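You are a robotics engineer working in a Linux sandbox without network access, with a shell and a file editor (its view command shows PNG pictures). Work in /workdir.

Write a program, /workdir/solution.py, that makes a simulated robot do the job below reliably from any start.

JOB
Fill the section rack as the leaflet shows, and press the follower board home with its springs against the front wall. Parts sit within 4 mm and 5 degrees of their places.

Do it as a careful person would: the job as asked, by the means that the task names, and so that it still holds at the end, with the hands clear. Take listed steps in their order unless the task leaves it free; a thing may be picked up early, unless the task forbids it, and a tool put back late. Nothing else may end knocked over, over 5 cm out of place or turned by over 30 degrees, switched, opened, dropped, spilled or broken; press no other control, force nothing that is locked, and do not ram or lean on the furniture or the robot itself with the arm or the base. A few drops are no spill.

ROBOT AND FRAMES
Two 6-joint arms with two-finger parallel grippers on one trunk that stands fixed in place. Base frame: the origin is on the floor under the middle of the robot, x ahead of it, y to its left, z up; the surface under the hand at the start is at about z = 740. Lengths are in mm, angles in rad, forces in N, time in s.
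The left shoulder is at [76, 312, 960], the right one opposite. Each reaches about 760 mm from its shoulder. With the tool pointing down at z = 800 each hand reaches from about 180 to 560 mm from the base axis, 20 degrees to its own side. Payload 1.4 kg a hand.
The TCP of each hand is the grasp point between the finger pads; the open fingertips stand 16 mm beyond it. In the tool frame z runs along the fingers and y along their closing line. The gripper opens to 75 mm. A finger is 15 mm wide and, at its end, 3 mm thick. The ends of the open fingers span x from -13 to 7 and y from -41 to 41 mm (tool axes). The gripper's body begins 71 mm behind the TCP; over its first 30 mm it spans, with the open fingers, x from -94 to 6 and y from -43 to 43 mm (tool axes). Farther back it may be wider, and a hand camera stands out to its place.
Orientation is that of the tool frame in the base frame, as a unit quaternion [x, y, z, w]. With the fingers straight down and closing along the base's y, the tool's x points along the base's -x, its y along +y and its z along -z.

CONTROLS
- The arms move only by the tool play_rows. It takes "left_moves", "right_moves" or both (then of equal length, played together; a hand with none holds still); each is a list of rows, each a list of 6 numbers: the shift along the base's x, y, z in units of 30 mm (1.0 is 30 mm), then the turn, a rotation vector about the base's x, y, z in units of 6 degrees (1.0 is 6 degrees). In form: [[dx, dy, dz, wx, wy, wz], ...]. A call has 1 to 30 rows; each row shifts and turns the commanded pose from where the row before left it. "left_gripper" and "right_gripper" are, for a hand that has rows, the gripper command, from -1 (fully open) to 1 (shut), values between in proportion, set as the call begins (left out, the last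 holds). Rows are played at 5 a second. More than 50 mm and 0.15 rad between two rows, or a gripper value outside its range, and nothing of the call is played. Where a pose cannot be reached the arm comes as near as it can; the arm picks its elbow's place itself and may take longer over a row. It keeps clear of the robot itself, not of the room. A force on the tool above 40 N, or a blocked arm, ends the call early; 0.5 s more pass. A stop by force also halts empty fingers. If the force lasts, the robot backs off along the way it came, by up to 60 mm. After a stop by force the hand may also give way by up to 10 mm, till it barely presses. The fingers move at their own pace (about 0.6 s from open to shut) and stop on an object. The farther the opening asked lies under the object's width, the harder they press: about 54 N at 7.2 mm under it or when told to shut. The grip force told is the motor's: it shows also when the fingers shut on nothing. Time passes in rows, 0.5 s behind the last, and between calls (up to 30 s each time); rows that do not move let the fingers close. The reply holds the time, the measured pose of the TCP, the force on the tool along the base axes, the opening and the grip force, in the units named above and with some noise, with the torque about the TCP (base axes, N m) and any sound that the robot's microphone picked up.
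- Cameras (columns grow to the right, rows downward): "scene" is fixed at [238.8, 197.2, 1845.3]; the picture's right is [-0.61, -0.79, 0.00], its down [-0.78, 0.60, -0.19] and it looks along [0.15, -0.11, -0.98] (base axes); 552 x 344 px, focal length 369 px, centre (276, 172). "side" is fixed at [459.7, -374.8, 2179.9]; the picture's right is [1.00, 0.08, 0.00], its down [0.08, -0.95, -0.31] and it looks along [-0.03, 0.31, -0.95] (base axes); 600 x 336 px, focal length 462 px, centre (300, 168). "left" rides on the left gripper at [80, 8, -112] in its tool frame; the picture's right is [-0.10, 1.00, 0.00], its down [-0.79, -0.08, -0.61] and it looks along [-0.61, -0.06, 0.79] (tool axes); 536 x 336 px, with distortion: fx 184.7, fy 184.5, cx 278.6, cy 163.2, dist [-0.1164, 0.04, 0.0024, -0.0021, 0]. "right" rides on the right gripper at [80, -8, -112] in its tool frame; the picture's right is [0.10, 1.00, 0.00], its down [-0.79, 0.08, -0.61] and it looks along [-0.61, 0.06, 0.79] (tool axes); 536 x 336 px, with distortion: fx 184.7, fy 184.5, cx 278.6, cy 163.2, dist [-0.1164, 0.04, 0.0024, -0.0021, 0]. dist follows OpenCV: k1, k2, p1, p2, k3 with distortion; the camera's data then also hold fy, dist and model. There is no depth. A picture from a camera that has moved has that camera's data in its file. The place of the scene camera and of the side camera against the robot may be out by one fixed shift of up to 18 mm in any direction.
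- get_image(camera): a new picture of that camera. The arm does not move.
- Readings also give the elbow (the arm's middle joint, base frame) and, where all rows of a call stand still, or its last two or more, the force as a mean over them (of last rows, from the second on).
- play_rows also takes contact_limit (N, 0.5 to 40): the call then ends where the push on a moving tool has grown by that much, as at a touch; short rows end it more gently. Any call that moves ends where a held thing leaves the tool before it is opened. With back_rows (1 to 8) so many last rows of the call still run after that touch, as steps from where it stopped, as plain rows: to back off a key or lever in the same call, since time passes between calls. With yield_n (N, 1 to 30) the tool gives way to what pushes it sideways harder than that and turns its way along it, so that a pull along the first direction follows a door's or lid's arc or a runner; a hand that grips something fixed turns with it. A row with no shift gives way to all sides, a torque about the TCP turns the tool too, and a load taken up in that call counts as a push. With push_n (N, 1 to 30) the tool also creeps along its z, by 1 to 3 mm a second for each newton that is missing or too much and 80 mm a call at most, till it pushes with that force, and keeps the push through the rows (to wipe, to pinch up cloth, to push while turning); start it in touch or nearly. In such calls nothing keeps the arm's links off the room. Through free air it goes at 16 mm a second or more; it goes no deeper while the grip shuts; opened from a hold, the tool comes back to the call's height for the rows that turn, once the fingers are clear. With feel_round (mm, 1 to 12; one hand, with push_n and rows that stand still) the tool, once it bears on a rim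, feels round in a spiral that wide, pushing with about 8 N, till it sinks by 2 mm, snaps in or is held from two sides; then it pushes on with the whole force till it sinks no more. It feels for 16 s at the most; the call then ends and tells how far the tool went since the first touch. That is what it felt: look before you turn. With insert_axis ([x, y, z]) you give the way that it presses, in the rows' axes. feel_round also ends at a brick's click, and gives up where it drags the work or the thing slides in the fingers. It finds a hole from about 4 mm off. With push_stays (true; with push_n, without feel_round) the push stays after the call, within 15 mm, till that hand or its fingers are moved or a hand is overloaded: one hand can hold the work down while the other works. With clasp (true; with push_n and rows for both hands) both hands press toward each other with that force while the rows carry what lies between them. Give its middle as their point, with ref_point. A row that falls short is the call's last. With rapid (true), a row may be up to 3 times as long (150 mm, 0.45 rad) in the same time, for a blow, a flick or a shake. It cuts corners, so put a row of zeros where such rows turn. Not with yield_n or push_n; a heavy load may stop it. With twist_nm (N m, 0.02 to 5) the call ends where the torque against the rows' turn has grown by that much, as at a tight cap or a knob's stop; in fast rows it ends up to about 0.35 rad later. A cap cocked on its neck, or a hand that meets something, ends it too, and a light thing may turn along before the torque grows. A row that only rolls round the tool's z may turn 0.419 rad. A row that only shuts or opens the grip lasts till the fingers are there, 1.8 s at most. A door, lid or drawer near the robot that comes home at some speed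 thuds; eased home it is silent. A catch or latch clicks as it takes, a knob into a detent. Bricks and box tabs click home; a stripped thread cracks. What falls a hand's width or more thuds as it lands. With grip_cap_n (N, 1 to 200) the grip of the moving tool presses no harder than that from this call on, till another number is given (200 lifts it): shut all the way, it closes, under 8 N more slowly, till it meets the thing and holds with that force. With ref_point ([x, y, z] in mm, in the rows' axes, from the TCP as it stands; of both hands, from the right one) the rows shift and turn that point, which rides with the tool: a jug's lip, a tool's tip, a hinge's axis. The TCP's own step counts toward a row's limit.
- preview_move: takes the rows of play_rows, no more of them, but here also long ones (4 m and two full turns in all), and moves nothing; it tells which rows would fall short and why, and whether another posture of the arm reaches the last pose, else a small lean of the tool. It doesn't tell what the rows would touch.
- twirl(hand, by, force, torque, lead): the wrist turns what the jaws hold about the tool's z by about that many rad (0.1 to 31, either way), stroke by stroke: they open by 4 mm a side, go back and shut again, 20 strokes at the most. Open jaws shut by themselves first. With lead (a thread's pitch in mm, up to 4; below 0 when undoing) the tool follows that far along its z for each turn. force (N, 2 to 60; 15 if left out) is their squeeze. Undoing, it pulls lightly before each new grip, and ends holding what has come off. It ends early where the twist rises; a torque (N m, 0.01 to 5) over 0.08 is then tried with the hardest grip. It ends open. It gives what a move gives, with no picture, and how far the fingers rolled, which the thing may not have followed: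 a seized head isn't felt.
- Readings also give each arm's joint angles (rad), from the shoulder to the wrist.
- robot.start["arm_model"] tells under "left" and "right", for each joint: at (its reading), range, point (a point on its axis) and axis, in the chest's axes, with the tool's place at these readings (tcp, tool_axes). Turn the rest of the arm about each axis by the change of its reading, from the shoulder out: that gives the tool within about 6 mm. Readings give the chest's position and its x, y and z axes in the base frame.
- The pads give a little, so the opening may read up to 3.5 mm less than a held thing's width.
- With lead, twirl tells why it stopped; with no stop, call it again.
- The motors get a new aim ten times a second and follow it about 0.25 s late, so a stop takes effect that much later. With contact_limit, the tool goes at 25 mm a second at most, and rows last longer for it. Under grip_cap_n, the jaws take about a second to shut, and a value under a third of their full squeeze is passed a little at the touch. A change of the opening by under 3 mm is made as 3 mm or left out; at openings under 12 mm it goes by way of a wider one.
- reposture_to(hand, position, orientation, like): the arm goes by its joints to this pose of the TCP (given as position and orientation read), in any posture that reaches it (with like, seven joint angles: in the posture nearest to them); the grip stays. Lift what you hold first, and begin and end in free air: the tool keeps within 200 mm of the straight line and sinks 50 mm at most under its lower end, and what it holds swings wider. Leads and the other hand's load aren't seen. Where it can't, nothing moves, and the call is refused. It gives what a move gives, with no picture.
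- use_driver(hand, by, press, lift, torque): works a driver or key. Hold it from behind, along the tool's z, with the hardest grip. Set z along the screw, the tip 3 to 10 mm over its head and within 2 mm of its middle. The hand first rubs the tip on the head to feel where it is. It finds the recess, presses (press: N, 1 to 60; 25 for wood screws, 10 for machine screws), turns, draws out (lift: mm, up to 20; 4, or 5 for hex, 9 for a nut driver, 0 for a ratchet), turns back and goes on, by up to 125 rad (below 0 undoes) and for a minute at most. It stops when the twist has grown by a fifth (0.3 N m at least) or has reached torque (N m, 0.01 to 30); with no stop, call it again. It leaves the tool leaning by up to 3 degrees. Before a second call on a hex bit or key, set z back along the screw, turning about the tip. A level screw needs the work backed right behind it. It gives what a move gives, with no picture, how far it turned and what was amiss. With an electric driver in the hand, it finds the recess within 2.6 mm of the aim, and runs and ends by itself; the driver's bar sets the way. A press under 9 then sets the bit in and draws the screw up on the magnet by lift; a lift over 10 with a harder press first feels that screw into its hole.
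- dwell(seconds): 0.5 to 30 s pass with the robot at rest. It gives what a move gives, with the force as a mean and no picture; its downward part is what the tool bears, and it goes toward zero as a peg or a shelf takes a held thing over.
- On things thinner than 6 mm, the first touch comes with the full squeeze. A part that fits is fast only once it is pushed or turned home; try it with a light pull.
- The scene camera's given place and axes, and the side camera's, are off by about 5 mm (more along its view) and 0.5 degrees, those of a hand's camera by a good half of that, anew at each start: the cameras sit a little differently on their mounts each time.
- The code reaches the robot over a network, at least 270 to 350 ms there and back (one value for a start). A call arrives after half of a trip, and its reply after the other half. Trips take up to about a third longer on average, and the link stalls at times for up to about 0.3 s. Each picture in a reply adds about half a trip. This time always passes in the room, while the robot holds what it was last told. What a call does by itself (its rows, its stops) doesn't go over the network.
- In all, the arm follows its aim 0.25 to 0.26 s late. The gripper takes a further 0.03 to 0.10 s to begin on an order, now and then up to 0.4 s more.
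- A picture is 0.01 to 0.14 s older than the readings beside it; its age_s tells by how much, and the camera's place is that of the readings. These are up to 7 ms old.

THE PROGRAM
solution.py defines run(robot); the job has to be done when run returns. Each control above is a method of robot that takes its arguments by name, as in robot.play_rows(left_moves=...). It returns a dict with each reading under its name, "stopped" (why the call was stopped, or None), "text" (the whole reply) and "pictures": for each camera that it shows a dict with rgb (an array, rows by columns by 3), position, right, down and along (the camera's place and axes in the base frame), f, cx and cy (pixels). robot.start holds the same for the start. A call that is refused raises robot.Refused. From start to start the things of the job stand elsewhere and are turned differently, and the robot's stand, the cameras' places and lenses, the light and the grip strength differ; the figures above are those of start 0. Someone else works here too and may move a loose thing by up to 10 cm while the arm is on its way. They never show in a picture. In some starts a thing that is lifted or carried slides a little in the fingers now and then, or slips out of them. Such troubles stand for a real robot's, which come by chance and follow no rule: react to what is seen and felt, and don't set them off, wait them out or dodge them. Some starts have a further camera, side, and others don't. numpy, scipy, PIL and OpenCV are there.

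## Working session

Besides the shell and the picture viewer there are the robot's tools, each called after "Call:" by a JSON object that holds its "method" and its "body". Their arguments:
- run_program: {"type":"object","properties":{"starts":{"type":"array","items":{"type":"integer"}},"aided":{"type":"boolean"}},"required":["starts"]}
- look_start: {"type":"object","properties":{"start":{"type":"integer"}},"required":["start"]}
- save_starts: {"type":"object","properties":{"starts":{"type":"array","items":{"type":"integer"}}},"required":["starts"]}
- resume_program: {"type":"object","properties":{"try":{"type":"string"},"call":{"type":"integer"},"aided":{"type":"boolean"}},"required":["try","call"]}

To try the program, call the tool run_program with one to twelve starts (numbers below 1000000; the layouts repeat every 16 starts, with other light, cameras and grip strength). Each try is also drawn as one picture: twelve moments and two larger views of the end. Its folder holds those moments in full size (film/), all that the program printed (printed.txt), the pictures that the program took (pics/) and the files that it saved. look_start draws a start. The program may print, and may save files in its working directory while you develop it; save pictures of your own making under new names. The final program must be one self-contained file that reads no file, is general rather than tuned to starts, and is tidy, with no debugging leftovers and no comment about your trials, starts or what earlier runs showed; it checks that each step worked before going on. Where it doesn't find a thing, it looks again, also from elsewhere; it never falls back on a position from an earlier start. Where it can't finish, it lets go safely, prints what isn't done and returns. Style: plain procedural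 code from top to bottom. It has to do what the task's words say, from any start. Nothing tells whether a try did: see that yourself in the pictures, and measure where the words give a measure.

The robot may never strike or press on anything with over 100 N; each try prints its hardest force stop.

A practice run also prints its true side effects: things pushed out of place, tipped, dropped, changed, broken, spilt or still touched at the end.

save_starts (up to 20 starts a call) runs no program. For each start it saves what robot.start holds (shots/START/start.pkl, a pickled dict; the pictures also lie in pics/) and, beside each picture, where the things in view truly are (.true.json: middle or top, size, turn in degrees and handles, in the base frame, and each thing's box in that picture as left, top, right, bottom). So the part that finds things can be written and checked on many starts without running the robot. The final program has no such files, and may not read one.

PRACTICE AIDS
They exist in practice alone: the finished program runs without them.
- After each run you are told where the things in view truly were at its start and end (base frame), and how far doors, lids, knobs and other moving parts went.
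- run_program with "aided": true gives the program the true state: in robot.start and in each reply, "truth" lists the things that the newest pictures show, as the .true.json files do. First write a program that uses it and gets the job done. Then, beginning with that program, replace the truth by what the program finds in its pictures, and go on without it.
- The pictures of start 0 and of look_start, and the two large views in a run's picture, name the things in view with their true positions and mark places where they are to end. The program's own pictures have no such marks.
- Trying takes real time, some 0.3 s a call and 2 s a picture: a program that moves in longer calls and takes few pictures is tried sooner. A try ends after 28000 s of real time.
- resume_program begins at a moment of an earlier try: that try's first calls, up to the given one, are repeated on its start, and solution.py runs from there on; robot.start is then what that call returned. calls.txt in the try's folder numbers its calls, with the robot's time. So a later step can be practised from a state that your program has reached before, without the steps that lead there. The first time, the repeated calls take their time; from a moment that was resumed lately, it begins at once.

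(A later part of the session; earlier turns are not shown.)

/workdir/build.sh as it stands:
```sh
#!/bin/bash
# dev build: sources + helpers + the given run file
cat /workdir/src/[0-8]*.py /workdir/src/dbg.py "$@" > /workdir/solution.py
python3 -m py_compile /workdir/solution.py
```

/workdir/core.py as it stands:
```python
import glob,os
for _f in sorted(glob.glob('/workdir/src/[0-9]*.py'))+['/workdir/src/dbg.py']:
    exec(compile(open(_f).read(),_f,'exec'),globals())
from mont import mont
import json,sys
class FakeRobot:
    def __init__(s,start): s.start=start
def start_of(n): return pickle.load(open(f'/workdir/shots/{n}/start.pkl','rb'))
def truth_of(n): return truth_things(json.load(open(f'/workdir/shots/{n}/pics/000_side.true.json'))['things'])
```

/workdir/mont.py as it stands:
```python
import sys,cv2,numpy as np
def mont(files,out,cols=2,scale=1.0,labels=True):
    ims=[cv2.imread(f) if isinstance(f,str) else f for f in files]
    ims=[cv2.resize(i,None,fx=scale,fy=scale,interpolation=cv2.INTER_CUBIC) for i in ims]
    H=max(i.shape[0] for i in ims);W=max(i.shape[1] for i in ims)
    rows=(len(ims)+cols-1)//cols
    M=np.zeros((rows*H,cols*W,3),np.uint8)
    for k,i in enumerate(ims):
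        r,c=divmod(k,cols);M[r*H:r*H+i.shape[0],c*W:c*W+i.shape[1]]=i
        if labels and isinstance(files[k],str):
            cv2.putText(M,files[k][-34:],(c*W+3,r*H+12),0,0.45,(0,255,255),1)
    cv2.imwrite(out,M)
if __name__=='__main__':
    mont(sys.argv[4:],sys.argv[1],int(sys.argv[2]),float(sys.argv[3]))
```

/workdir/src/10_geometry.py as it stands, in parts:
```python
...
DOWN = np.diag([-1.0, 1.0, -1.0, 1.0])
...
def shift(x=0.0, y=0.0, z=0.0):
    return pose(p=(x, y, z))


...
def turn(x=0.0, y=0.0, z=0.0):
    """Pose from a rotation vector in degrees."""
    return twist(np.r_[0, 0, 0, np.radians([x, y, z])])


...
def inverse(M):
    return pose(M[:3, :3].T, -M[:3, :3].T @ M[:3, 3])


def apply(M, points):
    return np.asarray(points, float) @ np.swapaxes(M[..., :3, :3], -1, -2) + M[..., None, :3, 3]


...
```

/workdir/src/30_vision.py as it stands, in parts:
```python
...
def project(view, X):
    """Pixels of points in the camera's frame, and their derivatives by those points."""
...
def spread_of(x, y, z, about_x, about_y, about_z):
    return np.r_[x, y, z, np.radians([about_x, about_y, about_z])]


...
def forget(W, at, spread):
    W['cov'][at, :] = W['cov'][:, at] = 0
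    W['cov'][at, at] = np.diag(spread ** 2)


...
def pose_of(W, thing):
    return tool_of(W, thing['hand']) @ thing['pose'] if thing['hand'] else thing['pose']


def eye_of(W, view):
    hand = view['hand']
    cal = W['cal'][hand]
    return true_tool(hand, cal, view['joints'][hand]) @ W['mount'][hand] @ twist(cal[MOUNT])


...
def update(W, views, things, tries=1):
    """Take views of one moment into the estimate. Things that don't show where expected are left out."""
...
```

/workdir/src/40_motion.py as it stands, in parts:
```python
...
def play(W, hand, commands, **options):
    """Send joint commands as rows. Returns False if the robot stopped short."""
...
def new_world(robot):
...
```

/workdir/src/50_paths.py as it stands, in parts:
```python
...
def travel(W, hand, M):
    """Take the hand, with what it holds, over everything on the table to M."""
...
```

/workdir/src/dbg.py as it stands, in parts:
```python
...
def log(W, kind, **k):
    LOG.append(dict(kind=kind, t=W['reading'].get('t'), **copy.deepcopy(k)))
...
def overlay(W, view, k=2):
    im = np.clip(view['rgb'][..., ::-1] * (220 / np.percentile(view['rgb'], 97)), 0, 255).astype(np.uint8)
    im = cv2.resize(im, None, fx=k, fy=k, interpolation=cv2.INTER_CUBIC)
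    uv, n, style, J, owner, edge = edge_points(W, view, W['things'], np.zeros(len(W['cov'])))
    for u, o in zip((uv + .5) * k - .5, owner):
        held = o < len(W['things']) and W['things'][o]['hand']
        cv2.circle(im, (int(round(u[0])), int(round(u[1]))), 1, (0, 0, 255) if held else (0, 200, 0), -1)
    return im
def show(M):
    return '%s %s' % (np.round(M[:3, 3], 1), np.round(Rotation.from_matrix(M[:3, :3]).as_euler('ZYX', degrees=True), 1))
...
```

Call:
{"method": "run_program", "body": {"starts": [5], "aided": true}}

```text
start 5: the program ran to its end; ended at 338 s after 178 calls; force stops 0; side effects: sr sep0 is still touched; picture: runs/009_start5/film.png
truly, at the start (base frame, mm): section rack middle [360.0, 40.0, 798.0], turned -90.0 degrees; separator middle [375.0, 439.0, 792.0], turned 0.0 degrees; separator middle [375.0, 406.0, 792.0], turned 0.0 degrees; separator middle [375.0, 371.0, 792.0], turned 0.0 degrees; comb section middle [463.0, 286.0, 794.0], turned -93.0 degrees; comb section middle [491.0, -180.0, 794.0], turned 84.0 degrees; comb section middle [379.0, 270.0, 794.0], turned -76.0 degrees; comb section middle [394.0, -193.0, 794.0], turned -81.0 degrees; comb section middle [292.0, 239.0, 794.0], turned -96.0 degrees; comb section middle [305.0, -166.0, 794.0], turned -90.0 degrees; comb section middle [195.0, 262.0, 794.0], turned -81.0 degrees; comb section middle [231.0, -137.0, 796.0], turned -39.0 degrees; sprung follower board middle [375.0, -304.0, 802.0], turned 180.0 degrees; leaflet middle [641.0, 161.0, 873.0], turned -98.0 degrees
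truly, at the end (base frame, mm): section rack middle [402.0, 122.0, 798.0], turned -89.0 degrees; separator middle [320.0, 33.0, 918.0], turned -90.0 degrees; separator middle [404.0, 122.0, 800.0], turned -107.0 degrees; separator middle [440.0, 125.0, 802.0], turned -107.0 degrees; comb section middle [462.0, 306.0, 794.0], turned -87.0 degrees; comb section middle [491.0, -180.0, 794.0], turned 84.0 degrees; comb section middle [382.0, 300.0, 794.0], turned -80.0 degrees; comb section middle [394.0, -193.0, 794.0], turned -81.0 degrees; comb section middle [305.0, 295.0, 794.0], turned -89.0 degrees; comb section middle [305.0, -166.0, 794.0], turned -90.0 degrees; comb section middle [195.0, 262.0, 794.0], turned -81.0 degrees; comb section middle [231.0, -137.0, 796.0], turned -39.0 degrees; sprung follower board middle [375.0, -304.0, 802.0], turned 180.0 degrees; leaflet middle [645.0, 162.0, 873.0], turned -97.0 degrees
.0]
BLOCKED
look 43  l dq [ 0.7  0.7 -0.3  4.7  0.3  0.3] sag [ 0.7  0.4 -0.3] base [19.7  2.3 -5.5] mount [ 4.4  4.4 -2.1] [ 0.1 -0.1 -0.5] trim [0.2 0.4 0.6] [-0.3  0.7  0.2] 9 34 4 4 - 80 - 95 - - - 46 -
look 44  r dq [ 0.7  0.7 -0.6 -1.2  0.4 -3. ] sag [-0.3 -0.1 -0.1] base [-5.1  0.3 -1. ] mount [-0.5 -2.2 -2. ] [ 0.  -0.1  0.6] trim [-0.3  0.5  0.3] [ 0.6  0.5 -0.2] 5 8 7 9 0 73 34 83 29 71 71 - -
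  rel [-0.6  1.6  0.8] [0.3 0.1 0.2]
look 45  l dq [ 0.7  0.7 -0.3  4.7  0.3  0.3] sag [ 0.7  0.4 -0.3] base [19.7  2.3 -5.5] mount [ 4.4  4.4 -2.1] [ 0.1 -0.1 -0.5] trim [0.1 0.6 0.6] [-0.3  0.7  0.3] 7 28 2 4 - 77 - 93 - - - 49 -
  rel [-0.4  0.6 -0.1] [-0.   0.1  0.1]
   step (np.float64(1.5), 0, 106, 0, np.float64(-4.0)) [ 1.2 -1.8  1.8] [-0.1  0.  -0.2] [0.2, -1.1, 0.7]
   step (np.float64(-4.0), 0, 106, 0, np.float64(-4.0)) [-2.3 -0.5 -1.2] [-0.2  0.4  0.3] [-0.5, -2.8, 0.2]
   step (np.float64(-4.0), 0, 100, 0, 0) [1.2 0.4 8.6] [ 0.7 -0.6  0.3] [-1.4, 3.8, 2.9]
   step (0, 0, 85, 0, 0) [-1.5  0.1 22.2] [ 0.7 -0.6  0. ] [0.0, 2.1, 14.3]
look 46  r dq [ 0.7  0.7 -0.6 -1.2  0.4 -3. ] sag [-0.3 -0.1 -0.1] base [-5.1  0.3 -0.9] mount [-0.5 -2.2 -2.1] [ 0.  -0.1  0.6] trim [-0.3  0.5  0.4] [ 0.5  0.5 -0.2] 6 14 8 5 15 73 27 82 28 79 71 - -
  rel [-1.3 -0.2 22.4] [ 0.6 -0.8  0.1] separator c [321.0, 39.0, 895.0] yaw -89.0 tilt 12 z [828.0, 962.0]
BLOCKED
look 47  l dq [ 0.7  0.7 -0.3  4.7  0.3  0.3] sag [ 0.7  0.4 -0.3] base [19.8  2.2 -5.5] mount [ 4.4  4.4 -2.1] [ 0.1 -0.1 -0.5] trim [0.2 0.7 0.7] [-0.2  0.7 -0. ] 10 33 3 6 - 82 - 94 - - - 55 -
look 48  r dq [ 0.7  0.8 -0.6 -1.2  0.4 -3. ] sag [-0.3 -0.1 -0.1] base [-5.2  0.4 -0.9] mount [-0.4 -2.2 -2.1] [ 0.  -0.1  0.6] trim [-0.4  0.5  0.4] [ 0.5  0.5 -0.2] 5 9 7 8 3 73 32 77 26 78 71 - -
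  rel [-1.3 -0.3 -0.1] [-0.1  0.3  0.4]
   step (np.float64(1.5), 0, 106, 0, np.float64(-4.0)) [-0.2 -0.5  1.1] [-0.1  0.   0. ] [2.0, -1.5, 0.8]
   step (np.float64(-4.0), 0, 106, 0, np.float64(-4.0)) [-1.7  0.9 -0.5] [0.1 0.2 0.2] [1.3, -2.6, 0.8]
   step (np.float64(-4.0), 0, 100, 0, 0) [1.6 1.4 8.7] [ 0.5 -0.7  0.2] [-2.0, 2.9, 2.9]
   step (0, 0, 85, 0, 0) [-5.9  1.6 20.7] [1.3 0.6 0.1] [-0.3, 0.3, 14.5]
look 49  r dq [ 0.7  0.8 -0.6 -1.2  0.4 -3. ] sag [-0.4 -0.1 -0. ] base [-5.2  0.4 -0.8] mount [-0.4 -2.2 -2.1] [ 0.  -0.1  0.6] trim [-0.4  0.5  0.4] [ 0.5  0.5 -0.2] 5 14 7 5 28 74 30 82 23 80 70 - -
  rel [-5.6  1.3 20.9] [1.2 0.4 0.1] separator c [322.0, 39.0, 894.0] yaw -90.0 tilt 14 z [823.0, 965.0]
BLOCKED
```

```bash
cd /workdir; cut -c1-250 runs/009_start5/printed.txt | grep -v '^look' | head -150
```

```text
--- way separator 0 62.4 0.25 left [ 0.7  0.  82.6] [180.  10. 180.]
park True
  in hand [ 0.  -0.1 -0. ] [-0.  -0.   0.2] 1.0
  rel [-0.7 -1.6  2. ] [ 0.5  0.6 -0.1]
  rel [-1.  -0.4 -1.9] [0.2 0.2 0.1]
  rel [1.5 0.8 1.3] [ 0.2 -0.1  0. ]
   step (np.float64(1.5), 0, 106, 0, np.float64(-4.0)) [-2.4 -2.1  9. ] [ 0.5 -0.1  0.3] [2.7, -1.7, 3.6]
   step (np.float64(-4.0), 0, 106, 0, np.float64(-4.0)) [ 2.8 -2.5  6.1] [ 0.  -0.3  0.1] [-1.4, -1.2, 4.7]
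   step (np.float64(-4.0), 0, 100, 0, 0) [ 3.  -2.8 11.8] [ 0.5 -0.6  0.1] [-2.6, 1.1, 3.1]
   step (0, 0, 85, 0, 0) [0.3 1.7 9.2] [ 0.8 -0.3 -0.1] [-1.6, -1.4, 4.6]
  rel [0.5 1.6 9.2] [ 0.6 -0.5 -0.2] separator c [423.0, 47.0, 883.0] yaw -90.0 tilt 9 z [821.0, 945.0]
BLOCKED
  rel [ 0.5 -0.7  0.5] [ 0.1 -0.   0.1]
   step (np.float64(1.5), 0, 106, 0, np.float64(-4.0)) [-0.6 -0.1  0.4] [0. 0. 0.] [3.1, -2.6, 0.5]
   step (np.float64(-4.0), 0, 106, 0, np.float64(-4.0)) [-0.2  0.6  1.3] [-0.  -0.  -0.1] [3.5, -3.5, 1.1]
   step (np.float64(-4.0), 0, 100, 0, 0) [-0.7  1.   0.3] [-0.1 -0.1 -0.1] [-3.4, 2.7, -2.4]
   step (0, 0, 85, 0, 0) [-3.6  0.1  5.9] [0.4 0.9 0.1] [-0.1, -0.4, 4.7]
  rel [-3.4  0.1  5.9] [0.3 0.7 0.1] separator c [424.0, 53.0, 879.0] yaw -90.0 tilt 12 z [813.0, 946.0]
   z 55 [ 7.3  0.2 47.4] [ 0.2 -1.7 -0.1] [-0.7, -1.7, 4.1]
   z 24.0 [10.5  0.5 27.8] [ 0.7 -2.  -0.3] [-0.8, -1.8, 8.8]
   z 11.0 [11.5  1.1 26.8] [ 1.  -2.2 -0.2] [-0.5, -1.2, 12.2]
  down separator c [423.0, 52.0, 840.0] yaw -90.0 tilt 34 z [740.0, 940.0] [ 0. -0.  0.] [-0. -0.  0.] section rack c [360.0, 40.0, 798.0] yaw -90.0 tilt 0 z [740.0, 856.0]
--- way separator 0 11.0 0.0 left [ 0.   0.  82.5] [180.   0. 180.]
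  in hand [-0.  -0.2  0. ] [-0.1  0.   0.1] 1.0
  rel [-0.4 -3.1  0.8] [ 0.2  0.6 -0.5]
  rel [-0.1  1.2  0.5] [ 0.3 -0.3  0.3]
   step (np.float64(1.5), 0, 106, 0, np.float64(-4.0)) [-3.3 -3.5  0.8] [-0.3  0.9 -0.4] [0.8, -2.2, 5.1]
   step (np.float64(-4.0), 0, 106, 0, np.float64(-4.0)) [-0.6 -1.4  2.6] [-0.   0.2 -0. ] [2.4, -3.0, 1.9]
   step (np.float64(-4.0), 0, 100, 0, 0) [-0.7 -2.3  7.4] [ 0.5  0.2 -0. ] [-2.9, 2.2, 2.3]
   step (0, 0, 85, 0, 0) [ 1.  -0.5  5.9] [ 0.1 -0.2 -0.1] [-0.4, -1.9, 5.3]
  rel [ 1.2 -0.7  6.2] [-0.1 -0.3 -0.1] separator c [371.0, 50.0, 877.0] yaw -90.0 tilt 13 z [809.0, 945.0]
BLOCKED
  rel [-1.7 -0.6 -0.6] [0.1 0.3 0. ]
  rel [-0.1 -0.3 -0.2] [-0.3  0.1 -0.1]
   step (np.float64(1.5), 0, 106, 0, np.float64(-4.0)) [-0.2  0.2  0.3] [0.3 0.3 0.1] [4.1, -2.4, 0.6]
   step (np.float64(-4.0), 0, 106, 0, np.float64(-4.0)) [0.1 0.6 0. ] [0.2 0.  0.1] [3.2, -3.2, 1.0]
   step (np.float64(-4.0), 0, 100, 0, 0) [-0.3 -0.8 -0.7] [ 0.   0.2 -0.1] [-0.8, 2.9, -1.4]
   step (0, 0, 85, 0, 0) [-1.1 -3.1  5.4] [-0.3  0.3  0. ] [0.2, -0.8, 3.6]
  rel [-0.8 -3.3  5.7] [-0.4  0.1  0. ] separator c [370.0, 54.0, 876.0] yaw -90.0 tilt 14 z [807.0, 946.0]
   z 55 [ 7.5  1.3 46.7] [ 0.4 -1.4 -0. ] [-0.9, -1.7, 2.7]
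   z 24.0 [10.   1.6 43.7] [ 1.3 -2.3 -0.1] [-1.8, -2.3, 14.1]
   z 11.0 [11.3  1.6 42.2] [ 1.8 -2.8 -0.1] [-2.2, -2.5, 19.2]
  down section rack c [360.0, 40.0, 798.0] yaw -90.0 tilt 0 z [740.0, 856.0] [-0. -0. -0.] [0. 0. 0.] section rack c [360.0, 40.0, 798.0] yaw -90.0 tilt 0 z [740.0, 856.0]
--- way separator 0 -40.4 0.0 left [ 0.   0.  82.5] [180.   0. 180.]
  in hand [-0.  -0.4  0. ] [-0.2  0.   0.1] 1.0
  rel [ 0.1 -1.5  5.4] [-0.2  0.4 -0.1]
  rel [-0.7  0.3 -0.1] [0.2 0.2 0. ]
   step (np.float64(1.5), 0, 106, 0, np.float64(-4.0)) [-0.7  0.9  0.4] [-0.1 -0.1  0.2] [0.4, -0.6, 1.4]
   step (np.float64(-4.0), 0, 106, 0, np.float64(-4.0)) [-0.6  2.1  1.1] [ 0.3 -0.   0.5] [1.6, -2.1, 1.1]
   step (np.float64(-4.0), 0, 100, 0, 0) [ 0.4  1.5 14.5] [ 0.8 -0.8  0.4] [-1.8, 3.6, 5.1]
   step (0, 0, 85, 0, 0) [-10.9   0.9  24.1] [1.2 0.7 0.3] [0.5, 2.1, 15.9]
  rel [-10.6   0.7  24.2] [1.1 0.5 0.3] separator c [322.0, 51.0, 896.0] yaw -89.0 tilt 6 z [841.0, 951.0]
BLOCKED
  rel [-0.5  0.9  0.9] [0.3 0.  0.1]
   step (np.float64(1.5), 0, 106, 0, np.float64(-4.0)) [ 0.1 -0.  -0.1] [-0.   0.   0.1] [-0.4, -0.7, 1.5]
   step (np.float64(-4.0), 0, 106, 0, np.float64(-4.0)) [-0.5  0.4  0.2] [0.  0.1 0.1] [2.5, -2.3, 0.3]
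   step (np.float64(-4.0), 0, 100, 0, 0) [ 2.2  1.6 10.8] [ 0.5 -1.   0.2] [-2.0, 3.1, 3.2]
   step (0, 0, 85, 0, 0) [-6.5  1.8 22. ] [1.3 0.4 0.3] [-0.4, 0.8, 14.9]
  rel [-6.2  1.6 22.2] [1.3 0.3 0.4] separator c [322.0, 43.0, 895.0] yaw -89.0 tilt 11 z [830.0, 959.0]
BLOCKED
  rel [-0.6  1.6  0.8] [0.3 0.1 0.2]
  rel [-0.4  0.6 -0.1] [-0.   0.1  0.1]
   step (np.float64(1.5), 0, 106, 0, np.float64(-4.0)) [ 1.2 -1.8  1.8] [-0.1  0.  -0.2] [0.2, -1.1, 0.7]
   step (np.float64(-4.0), 0, 106, 0, np.float64(-4.0)) [-2.3 -0.5 -1.2] [-0.2  0.4  0.3] [-0.5, -2.8, 0.2]
   step (np.float64(-4.0), 0, 100, 0, 0) [1.2 0.4 8.6] [ 0.7 -0.6  0.3] [-1.4, 3.8, 2.9]
   step (0, 0, 85, 0, 0) [-1.5  0.1 22.2] [ 0.7 -0.6  0. ] [0.0, 2.1, 14.3]
  rel [-1.3 -0.2 22.4] [ 0.6 -0.8  0.1] separator c [321.0, 39.0, 895.0] yaw -89.0 tilt 12 z [828.0, 962.0]
BLOCKED
  rel [-1.3 -0.3 -0.1] [-0.1  0.3  0.4]
   step (np.float64(1.5), 0, 106, 0, np.float64(-4.0)) [-0.2 -0.5  1.1] [-0.1  0.   0. ] [2.0, -1.5, 0.8]
   step (np.float64(-4.0), 0, 106, 0, np.float64(-4.0)) [-1.7  0.9 -0.5] [0.1 0.2 0.2] [1.3, -2.6, 0.8]
   step (np.float64(-4.0), 0, 100, 0, 0) [1.6 1.4 8.7] [ 0.5 -0.7  0.2] [-2.0, 2.9, 2.9]
   step (0, 0, 85, 0, 0) [-5.9  1.6 20.7] [1.3 0.6 0.1] [-0.3, 0.3, 14.5]
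  rel [-5.6  1.3 20.9] [1.2 0.4 0.1] separator c [322.0, 39.0, 894.0] yaw -90.0 tilt 14 z [823.0, 965.0]
BLOCKED
```

```bash
cd /workdir && cat >> core.py <<'E'
def revive(e):
    """view and world of a logged look"""
    W=copy.deepcopy(e['before']); v=dict(e['view'])
    smooth = cv2.GaussianBlur(v['rgb'].astype(np.float32), (0, 0), 0.6)
    v['image'] = np.sqrt(smooth * (200 / np.percentile(smooth, 97)) + 4) * 16
    return W,v
def rectify(W,v,M,x0,x1,y0,y1,k):
    xs,ys=np.meshgrid(np.arange(x0,x1,1/k),np.arange(y1,y0,-1/k))
    P=apply(inverse(eye_of(W,v))@M,np.c_[xs.ravel(),ys.ravel(),0*xs.ravel()])
    uv=project(v,P)[0].reshape(xs.shape+(2,)).astype(np.float32)
    return cv2.remap(v['rgb'][...,::-1],uv[...,0],uv[...,1],cv2.INTER_CUBIC)
E
cat > t8.py <<'E'
from core import *
L=[e for e in pickle.load(open('runs/009_start5/log.pkl','rb')) if e['kind']=='look']
ims=[]
for e in L[:9]:
    W,v=revive(e);update(W,[v],W['things'],8)
    r=W['things'][0]['pose']
    for s in(1,-1):
        M=r@shift(z=116)@turn(z=90 - 90*s)
        d=np.linalg.norm(eye_of(W,v)[:3,3]-apply(M,[[115,0,0]])[0])
        im=rectify(W,v,M,100,130,-70,70,6)
        for x in(109,114,121): im[:,(x-100)*6][::6]=(0,0,255)
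        cv2.putText(im,'%d %d %d'%(e['n'],s,d),(2,14),0,.5,(0,255,255))
        if d<260: ims.append(im)
mont(ims,'v/a.png',len(ims))
E
python3 t8.py
```

```text
(no output)
```

View /workdir/v/a.png

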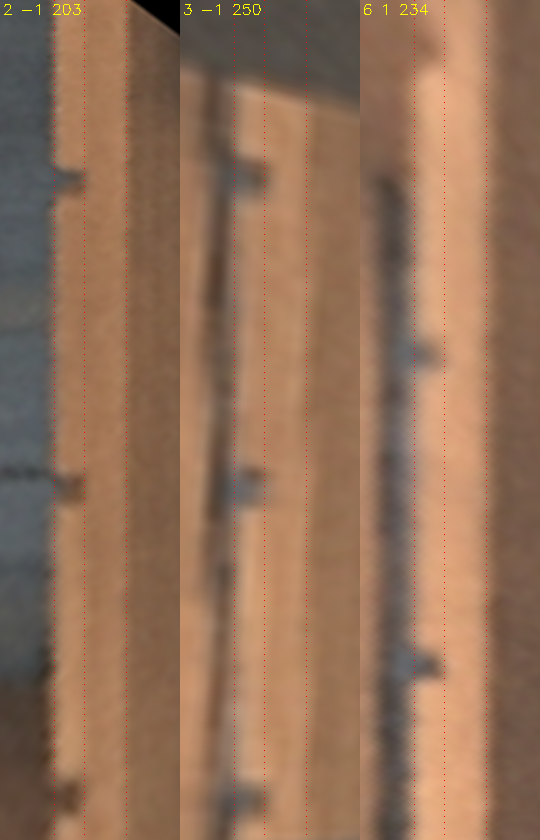

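```bash
cd /workdir && cat > t9.py <<'E'
from core import *
L=[e for e in pickle.load(open('runs/008_start5/log.pkl','rb')) if e['kind']=='look']
for e in L[8:]:
    W,v=revive(e);W.setdefault('trimmed_at',dict(W['joints']))
    t=W['things'][3];r=W['things'][0]
    if t['hand']: forget(W,t['at'],spread_of(5,.7,5,.7,3,.7))
    update(W,[v],W['things'],4)
    print(e['n'],v['hand'],show(pose_of(W,t)@shift(z=44)),'rack',show(r['pose']),t['seen'],np.sqrt(np.diag(W['cov'])[t['at']])[:3], 'seps',[show(x['pose']) for x in W['things'][1:3]])
im=overlay(W,v,6)[400:1100,800:1800]
cv2.imwrite('v/a.png',im)
E
python3 t9.py
```

```text
9 left [375.  371.6 792. ] [ 0.  -0.  -1.5] rack [359.9  40.  740.1] [-89.9  -0.   -0. ] (142, np.float64(0.6342603711921019)) [0.26 0.28 0.1 ] seps ['[375.  439.8 748. ] [0.  0.  0.7]', '[375.  406.4 748. ] [-0.1  0.  -1. ]']
10 left [375.  371.6 792. ] [-0.  -0.  -1.6] rack [359.9  40.  740.1] [-89.9   0.   -0. ] (142, np.float64(0.6357666986204099)) [0.26 0.26 0.1 ] seps ['[374.9 440.  748. ] [-0.   0.   0.8]', '[375.  406.4 748. ] [-0.1  0.  -1. ]']
11 left [374.6 371.4 821. ] [-0.2  0.2 -1.5] rack [359.9  40.  740.1] [-89.9   0.   -0. ] (51, np.float64(0.9188226998621577)) [5.   0.42 4.16] seps ['[374.9 440.1 748. ] [-0.1  0.   0.8]', '[375.  406.3 748. ] [-0.2  0.  -1.1]']
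12 left [420.2  38.5 911.4] [-90.1   1.1   0.9] rack [360.   40.1 740.1] [-89.9   0.   -0. ] (52, np.float64(0.7480434235307093)) [5.   0.46 4.09] seps ['[375.  440.1 748. ] [-0.   0.   0.8]', '[375.  406.3 748. ] [-0.2  0.  -1.1]']
13 right [420.   38.9 911.9] [-90.1   0.6   0.6] rack [360.   40.1 740.1] [-89.9   0.   -0. ] (193, np.float64(0.43379680567508744)) [5.  0.7 5. ] seps ['[374.9 440.1 748. ] [-0.   0.   0.8]', '[375.  406.3 748. ] [-0.2  0.  -1.1]']
14 left [421.5  39.8 908.1] [-89.8   0.2  -0. ] rack [360.   40.2 740.1] [-89.9   0.   -0. ] (51, np.float64(0.6615316340154239)) [5.   0.47 4.1 ] seps ['[375.  440.2 748. ] [-0.   0.   0.8]', '[375.  406.3 748. ] [-0.2  0.  -1.1]']
15 right [421.2  37.8 906.6] [-90.   -0.6   0.1] rack [360.   40.2 740.1] [-89.9   0.   -0. ] (193, np.float64(0.4753256064963274)) [1.42 0.66 0.91] seps ['[374.9 440.2 748. ] [-0.   0.   0.8]', '[375.  406.3 748. ] [-0.2  0.  -1.1]']
16 left [422.6  39.7 907.1] [-90.    0.6   0.3] rack [360.   40.2 740.1] [-89.9   0.   -0. ] (53, np.float64(0.762261971646387)) [5.   0.45 4.08] seps ['[375.  440.2 748. ] [-0.   0.   0.8]', '[375.  406.3 748. ] [-0.2  0.  -1.1]']
17 right [422.4  40.1 907.4] [-89.9   0.1   0. ] rack [360.   40.2 740.1] [-89.9   0.   -0. ] (193, np.float64(0.3183435183493975)) [5.  0.7 5. ] seps ['[375.  440.2 748. ] [-0.   0.   0.8]', '[375.  406.3 748. ] [-0.2  0.  -1.1]']
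18 right [421.7  39.8 899.5] [-89.9   0.7   0.2] rack [360.   40.2 740.1] [-89.9   0.   -0. ] (190, np.float64(0.5836982865901936)) [1.59 0.67 0.92] seps ['[375.  440.2 748. ] [-0.   0.   0.8]', '[375.  406.3 748. ] [-0.2  0.  -1.1]']
```

View /workdir/v/a.png

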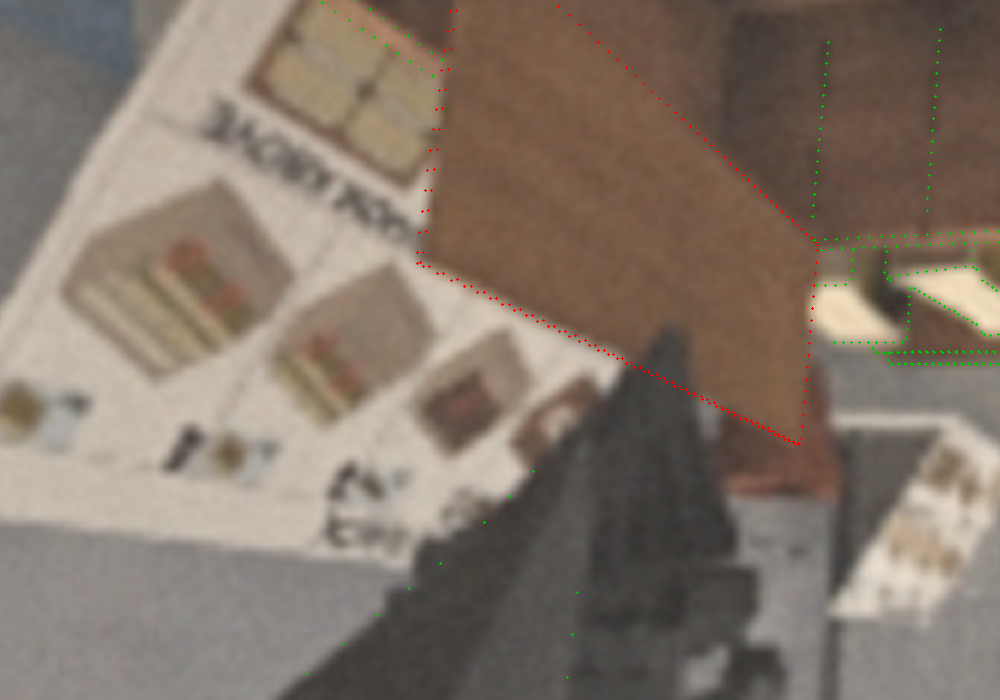

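```bash
cd /workdir && cat > ex/e4.py <<'E'

def run(robot):
    W = new_world(robot); h = 'left'
    travel(W, h, shift(400, 120, 960) @ turn(z=-90) @ turn(y=-20) @ DOWN)
    q0 = W['joints'][h].copy(); rec = []
    def cmd(d, n=1):
        play(W, h, np.array([q0 + np.radians(d)] * n)); rec.append((W['reading']['t'], d, np.degrees(W['joints'][h] - q0)))
    for d in np.arange(0.2, 3.01, 0.2): cmd(d)
    for k in range(3): cmd(3.0, 10)
    for d in np.arange(2.6, -3.01, -0.2): cmd(d)
    for k in range(3): cmd(-3.0, 10)
    for k in range(3): cmd(-2.0, 10)
    for d in (2, -2, 2, -2, 2, 0.5, -1, -2, -1, 2, 1, -1.5, 1.5, -1.5, 1.5, -1.5):
        cmd(d); cmd(d)
    for t, d, q in rec: print('%6.1f %5.2f |' % (t, d), ' '.join('%5.2f' % x for x in q), '|', ' '.join('%5.2f' % x for x in d - q))
E
./build.sh ex/common.py ex/e4.py
```

```text
(no output)
```

Call:
{"method": "run_program", "body": {"starts": [13,22]}}

```text
start 13: the program ran to its end; ended at 117 s after 86 calls; force stops 0; side effects: none; picture: runs/010_start13/film.png
truly, at the start (base frame, mm): section rack middle [431.0, 11.0, 798.0], turned -87.0 degrees; separator middle [425.0, 389.0, 792.0], turned 0.0 degrees; separator middle [425.0, 356.0, 792.0], turned 0.0 degrees; separator middle [425.0, 321.0, 792.0], turned 0.0 degrees; comb section middle [521.0, 237.0, 794.0], turned -88.0 degrees; comb section middle [506.0, -247.0, 794.0], turned -99.0 degrees; comb section middle [436.0, 223.0, 794.0], turned -97.0 degrees; comb section middle [420.0, -251.0, 794.0], turned -93.0 degrees; comb section middle [346.0, 226.0, 794.0], turned -88.0 degrees; comb section middle [334.0, -218.0, 794.0], turned -90.0 degrees; comb section middle [268.0, 237.0, 794.0], turned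 -89.0 degrees; comb section middle [245.0, -208.0, 794.0], turned -82.0 degrees; sprung follower board middle [425.0, -354.0, 802.0], turned -180.0 degrees
truly, at the end (base frame, mm): section rack middle [431.0, 11.0, 798.0], turned -87.0 degrees; separator middle [425.0, 389.0, 792.0], turned 0.0 degrees; separator middle [425.0, 356.0, 792.0], turned 0.0 degrees; separator middle [425.0, 321.0, 792.0], turned 0.0 degrees; comb section middle [521.0, 237.0, 794.0], turned -88.0 degrees; comb section middle [506.0, -247.0, 794.0], turned -99.0 degrees; comb section middle [436.0, 223.0, 794.0], turned -97.0 degrees; comb section middle [420.0, -251.0, 794.0], turned -93.0 degrees; comb section middle [346.0, 226.0, 794.0], turned -88.0 degrees; comb section middle [334.0, -218.0, 794.0], turned -90.0 degrees; comb section middle [268.0, 237.0, 794.0], turned -89.0 degrees; comb section middle [245.0, -208.0, 794.0], turned -82.0 degrees; sprung follower board middle [425.0, -354.0, 802.0], turned -180.0 degrees; leaflet middle [722.0, 0.0, 873.0], turned -102.0 degrees
4 -0.87
  85.5  2.00 |  1.60  1.10  0.99  1.15  1.00  1.21 |  0.40  0.90  1.01  0.85  1.00  0.79
  86.5  2.00 |  1.57  1.16  1.09  1.70  1.37  1.47 |  0.43  0.84  0.91  0.30  0.63  0.53
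  88.0 -2.00 | -1.72 -0.51 -0.93 -0.95 -1.01 -1.08 | -0.28 -1.49 -1.07 -1.05 -0.99 -0.92
  89.1 -2.00 | -1.70 -0.55 -1.05 -1.06 -1.26 -1.23 | -0.30 -1.45 -0.95 -0.94 -0.74 -0.77
  90.5  2.00 |  1.62  0.98  1.21  1.13  1.15  1.12 |  0.38  1.02  0.79  0.87  0.85  0.88
  91.6  2.00 |  1.65  1.07  1.23  1.37  1.43  1.49 |  0.35  0.93  0.77  0.63  0.57  0.51
  92.7  0.50 |  1.20  0.98  1.22  1.36  1.31  1.15 | -0.70 -0.48 -0.72 -0.86 -0.81 -0.65
  93.8  0.50 |  1.12  0.89  1.30  1.23  1.39  1.26 | -0.62 -0.39 -0.80 -0.73 -0.89 -0.76
  95.0 -1.00 | -0.46  0.67  0.00  0.00  0.14 -0.33 | -0.54 -1.67 -1.00 -1.00 -1.14 -0.67
  96.1 -1.00 | -0.47  0.56 -0.21  0.03 -0.10 -0.36 | -0.53 -1.56 -0.79 -1.03 -0.90 -0.64
  97.2 -2.00 | -1.54 -0.52 -0.85 -0.80 -0.93 -1.27 | -0.46 -1.48 -1.15 -1.20 -1.07 -0.73
  98.2 -2.00 | -1.58 -0.63 -1.00 -0.94 -1.12 -1.47 | -0.42 -1.37 -1.00 -1.06 -0.88 -0.53
  99.2 -1.00 | -1.17 -0.58 -0.99 -1.00 -1.02 -1.24 |  0.17 -0.42 -0.01  0.00  0.02  0.24
 100.3 -1.00 | -1.16 -0.60 -0.96 -1.01 -1.02 -1.23 |  0.16 -0.40 -0.04  0.01  0.02  0.23
 101.6  2.00 |  1.73  1.07  0.88  1.25  1.11  1.01 |  0.27  0.93  1.12  0.75  0.89  0.99
 102.7  2.00 |  1.76  1.26  0.80  1.69  1.57  1.42 |  0.24  0.74  1.20  0.31  0.43  0.58
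 103.7  1.00 |  1.42  1.20  0.75  1.63  1.47  1.36 | -0.42 -0.20  0.25 -0.63 -0.47 -0.36
 104.7  1.00 |  1.42  1.22  0.72  1.64  1.47  1.36 | -0.42 -0.22  0.28 -0.64 -0.47 -0.36
 106.2 -1.50 | -1.01 -0.13 -0.26 -0.57 -0.56 -0.64 | -0.49 -1.37 -1.24 -0.93 -0.94 -0.86
 107.3 -1.50 | -1.01 -0.02 -0.55 -0.41 -0.73 -0.95 | -0.49 -1.48 -0.95 -1.09 -0.77 -0.55
 108.5  1.50 |  1.20  0.06  0.89  0.43  0.69  0.69 |  0.30  1.44  0.61  1.07  0.81  0.81
 109.5  1.50 |  1.28 -0.01  1.16  0.41  1.06  1.13 |  0.22  1.51  0.34  1.09  0.44  0.37
 110.9 -1.50 | -1.04 -0.13 -0.32 -0.26 -0.23 -0.58 | -0.46 -1.37 -1.18 -1.24 -1.27 -0.92
 112.0 -1.50 | -1.10 -0.11 -0.46 -0.29 -0.70 -0.90 | -0.40 -1.39 -1.04 -1.21 -0.80 -0.60
 113.2  1.50 |  1.22  0.39  0.29  0.83  0.70  0.44 |  0.28  1.11  1.21  0.67  0.80  1.06
 114.3  1.50 |  1.34  0.40  0.54  0.85  1.22  0.82 |  0.16  1.10  0.96  0.65  0.28  0.68
 115.6 -1.50 | -1.04  0.12 -0.37 -0.34 -0.27 -0.35 | -0.46 -1.62 -1.13 -1.16 -1.23 -1.15
 116.7 -1.50 | -1.07  0.03 -0.49 -0.82 -0.61 -0.90 | -0.43 -1.53 -1.01 -0.68 -0.89 -0.60

start 22: the program ran to its end; ended at 122 s after 86 calls; force stops 0; side effects: none; picture: runs/010_start22/film.png
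truly, at the start (base frame, mm): section rack middle [401.0, 150.0, 798.0], turned -86.0 degrees; separator middle [425.0, 539.0, 792.0], turned 0.0 degrees; separator middle [425.0, 506.0, 792.0], turned 0.0 degrees; separator middle [425.0, 471.0, 792.0], turned 0.0 degrees; comb section middle [543.0, 362.0, 794.0], turned -117.0 degrees; comb section middle [551.0, -55.0, 794.0], turned 156.0 degrees; comb section middle [426.0, 354.0, 794.0], turned -92.0 degrees; comb section middle [433.0, -85.0, 794.0], turned -86.0 degrees; comb section middle [343.0, 356.0, 794.0], turned -84.0 degrees; comb section middle [340.0, -98.0, 794.0], turned -83.0 degrees; comb section middle [250.0, 402.0, 794.0], turned -91.0 degrees; comb section middle [246.0, -93.0, 794.0], turned -95.0 degrees; sprung follower board middle [425.0, -204.0, 802.0], turned -180.0 degrees
truly, at the end (base frame, mm): section rack middle [401.0, 150.0, 798.0], turned -86.0 degrees; separator middle [425.0, 539.0, 792.0], turned 0.0 degrees; separator middle [425.0, 506.0, 792.0], turned 0.0 degrees; separator middle [425.0, 471.0, 792.0], turned 0.0 degrees; comb section middle [543.0, 362.0, 794.0], turned -117.0 degrees; comb section middle [551.0, -55.0, 794.0], turned 156.0 degrees; comb section middle [426.0, 354.0, 794.0], turned -92.0 degrees; comb section middle [433.0, -85.0, 794.0], turned -86.0 degrees; comb section middle [343.0, 356.0, 794.0], turned -84.0 degrees; comb section middle [340.0, -98.0, 794.0], turned -83.0 degrees; comb section middle [250.0, 402.0, 794.0], turned -91.0 degrees; comb section middle [246.0, -93.0, 794.0], turned -95.0 degrees; sprung follower board middle [425.0, -204.0, 802.0], turned -180.0 degrees; leaflet middle [752.0, 150.0, 873.0], turned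 -92.0 degrees
0 -0.77
  89.0  2.00 |  1.54  0.91  1.43  1.09  1.17  1.12 |  0.46  1.09  0.57  0.91  0.83  0.88
  90.1  2.00 |  1.58  0.87  1.67  1.15  1.39  1.43 |  0.42  1.13  0.33  0.85  0.61  0.57
  91.8 -2.00 | -1.37 -0.73 -1.28 -0.88 -0.87 -0.91 | -0.63 -1.27 -0.72 -1.12 -1.13 -1.09
  92.9 -2.00 | -1.39 -0.82 -1.20 -1.21 -1.26 -1.08 | -0.61 -1.18 -0.80 -0.79 -0.74 -0.92
  94.5  2.00 |  1.62  1.28  1.08  1.07  1.27  0.86 |  0.38  0.72  0.92  0.93  0.73  1.14
  95.6  2.00 |  1.61  1.25  1.13  1.19  1.47  1.24 |  0.39  0.75  0.87  0.81  0.53  0.76
  96.8  0.50 |  1.21  1.41  0.90  1.24  1.30  1.26 | -0.71 -0.91 -0.40 -0.74 -0.80 -0.76
  97.9  0.50 |  1.10  1.34  0.95  1.17  1.26  1.16 | -0.60 -0.84 -0.45 -0.67 -0.76 -0.66
  99.0 -1.00 | -0.51  0.55  0.28  0.01  0.24  0.09 | -0.49 -1.55 -1.28 -1.01 -1.24 -1.09
 100.1 -1.00 | -0.49  0.48 -0.05 -0.07 -0.09 -0.21 | -0.51 -1.48 -0.95 -0.93 -0.91 -0.79
 101.2 -2.00 | -1.44 -0.03 -1.56 -0.64 -0.98 -0.83 | -0.56 -1.97 -0.44 -1.36 -1.02 -1.17
 102.3 -2.00 | -1.44 -0.26 -1.41 -0.97 -1.16 -0.99 | -0.56 -1.74 -0.59 -1.03 -0.84 -1.01
 103.4 -1.00 | -1.12 -0.19 -1.56 -0.94 -1.13 -0.99 |  0.12 -0.81  0.56 -0.06  0.13 -0.01
 104.5 -1.00 | -1.11 -0.21 -1.51 -0.97 -1.13 -0.99 |  0.11 -0.79  0.51 -0.03  0.13 -0.01
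 106.0  2.00 |  1.73  0.96  1.55  0.83  1.41  1.23 |  0.27  1.04  0.45  1.17  0.59  0.77
 107.1  2.00 |  1.69  1.18  1.46  1.31  1.36  1.26 |  0.31  0.82  0.54  0.69  0.64  0.74
 108.2  1.00 |  1.38  1.15  1.50  1.17  1.16  1.23 | -0.38 -0.15 -0.50 -0.17 -0.16 -0.23
 109.5  1.00 |  1.41  1.14  1.47  1.15  1.28  1.34 | -0.41 -0.14 -0.47 -0.15 -0.28 -0.34
 110.8 -1.50 | -0.88 -0.14 -0.20 -0.66 -0.25 -0.29 | -0.62 -1.36 -1.30 -0.84 -1.25 -1.21
 111.9 -1.50 | -0.92 -0.38 -0.13 -0.99 -0.58 -0.38 | -0.58 -1.12 -1.37 -0.51 -0.92 -1.12
 113.2  1.50 |  1.00  0.14  1.02  0.31  0.64  0.24 |  0.50  1.36  0.48  1.19  0.86  1.26
 114.4  1.50 |  1.06  0.33  1.08  0.44  0.82  0.64 |  0.44  1.17  0.42  1.06  0.68  0.86
 115.7 -1.50 | -1.17  0.04 -0.13 -0.56 -0.44 -0.38 | -0.33 -1.54 -1.37 -0.94 -1.06 -1.12
 116.8 -1.50 | -1.20 -0.01 -0.27 -0.70 -0.83 -0.56 | -0.30 -1.49 -1.23 -0.80 -0.67 -0.94
 118.1  1.50 |  1.09  0.23  0.91  0.35  0.82  0.56 |  0.41  1.27  0.59  1.15  0.68  0.94
 119.2  1.50 |  1.13  0.45  0.78  0.69  0.87  0.87 |  0.37  1.05  0.72  0.81  0.63  0.63
 120.5 -1.50 | -0.99  0.15 -0.31 -0.47 -0.26 -0.21 | -0.51 -1.65 -1.19 -1.03 -1.24 -1.29
 121.5 -1.50 | -1.01 -0.07 -0.37 -0.79 -0.62 -0.35 | -0.49 -1.43 -1.13 -0.71 -0.88 -1.15
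```

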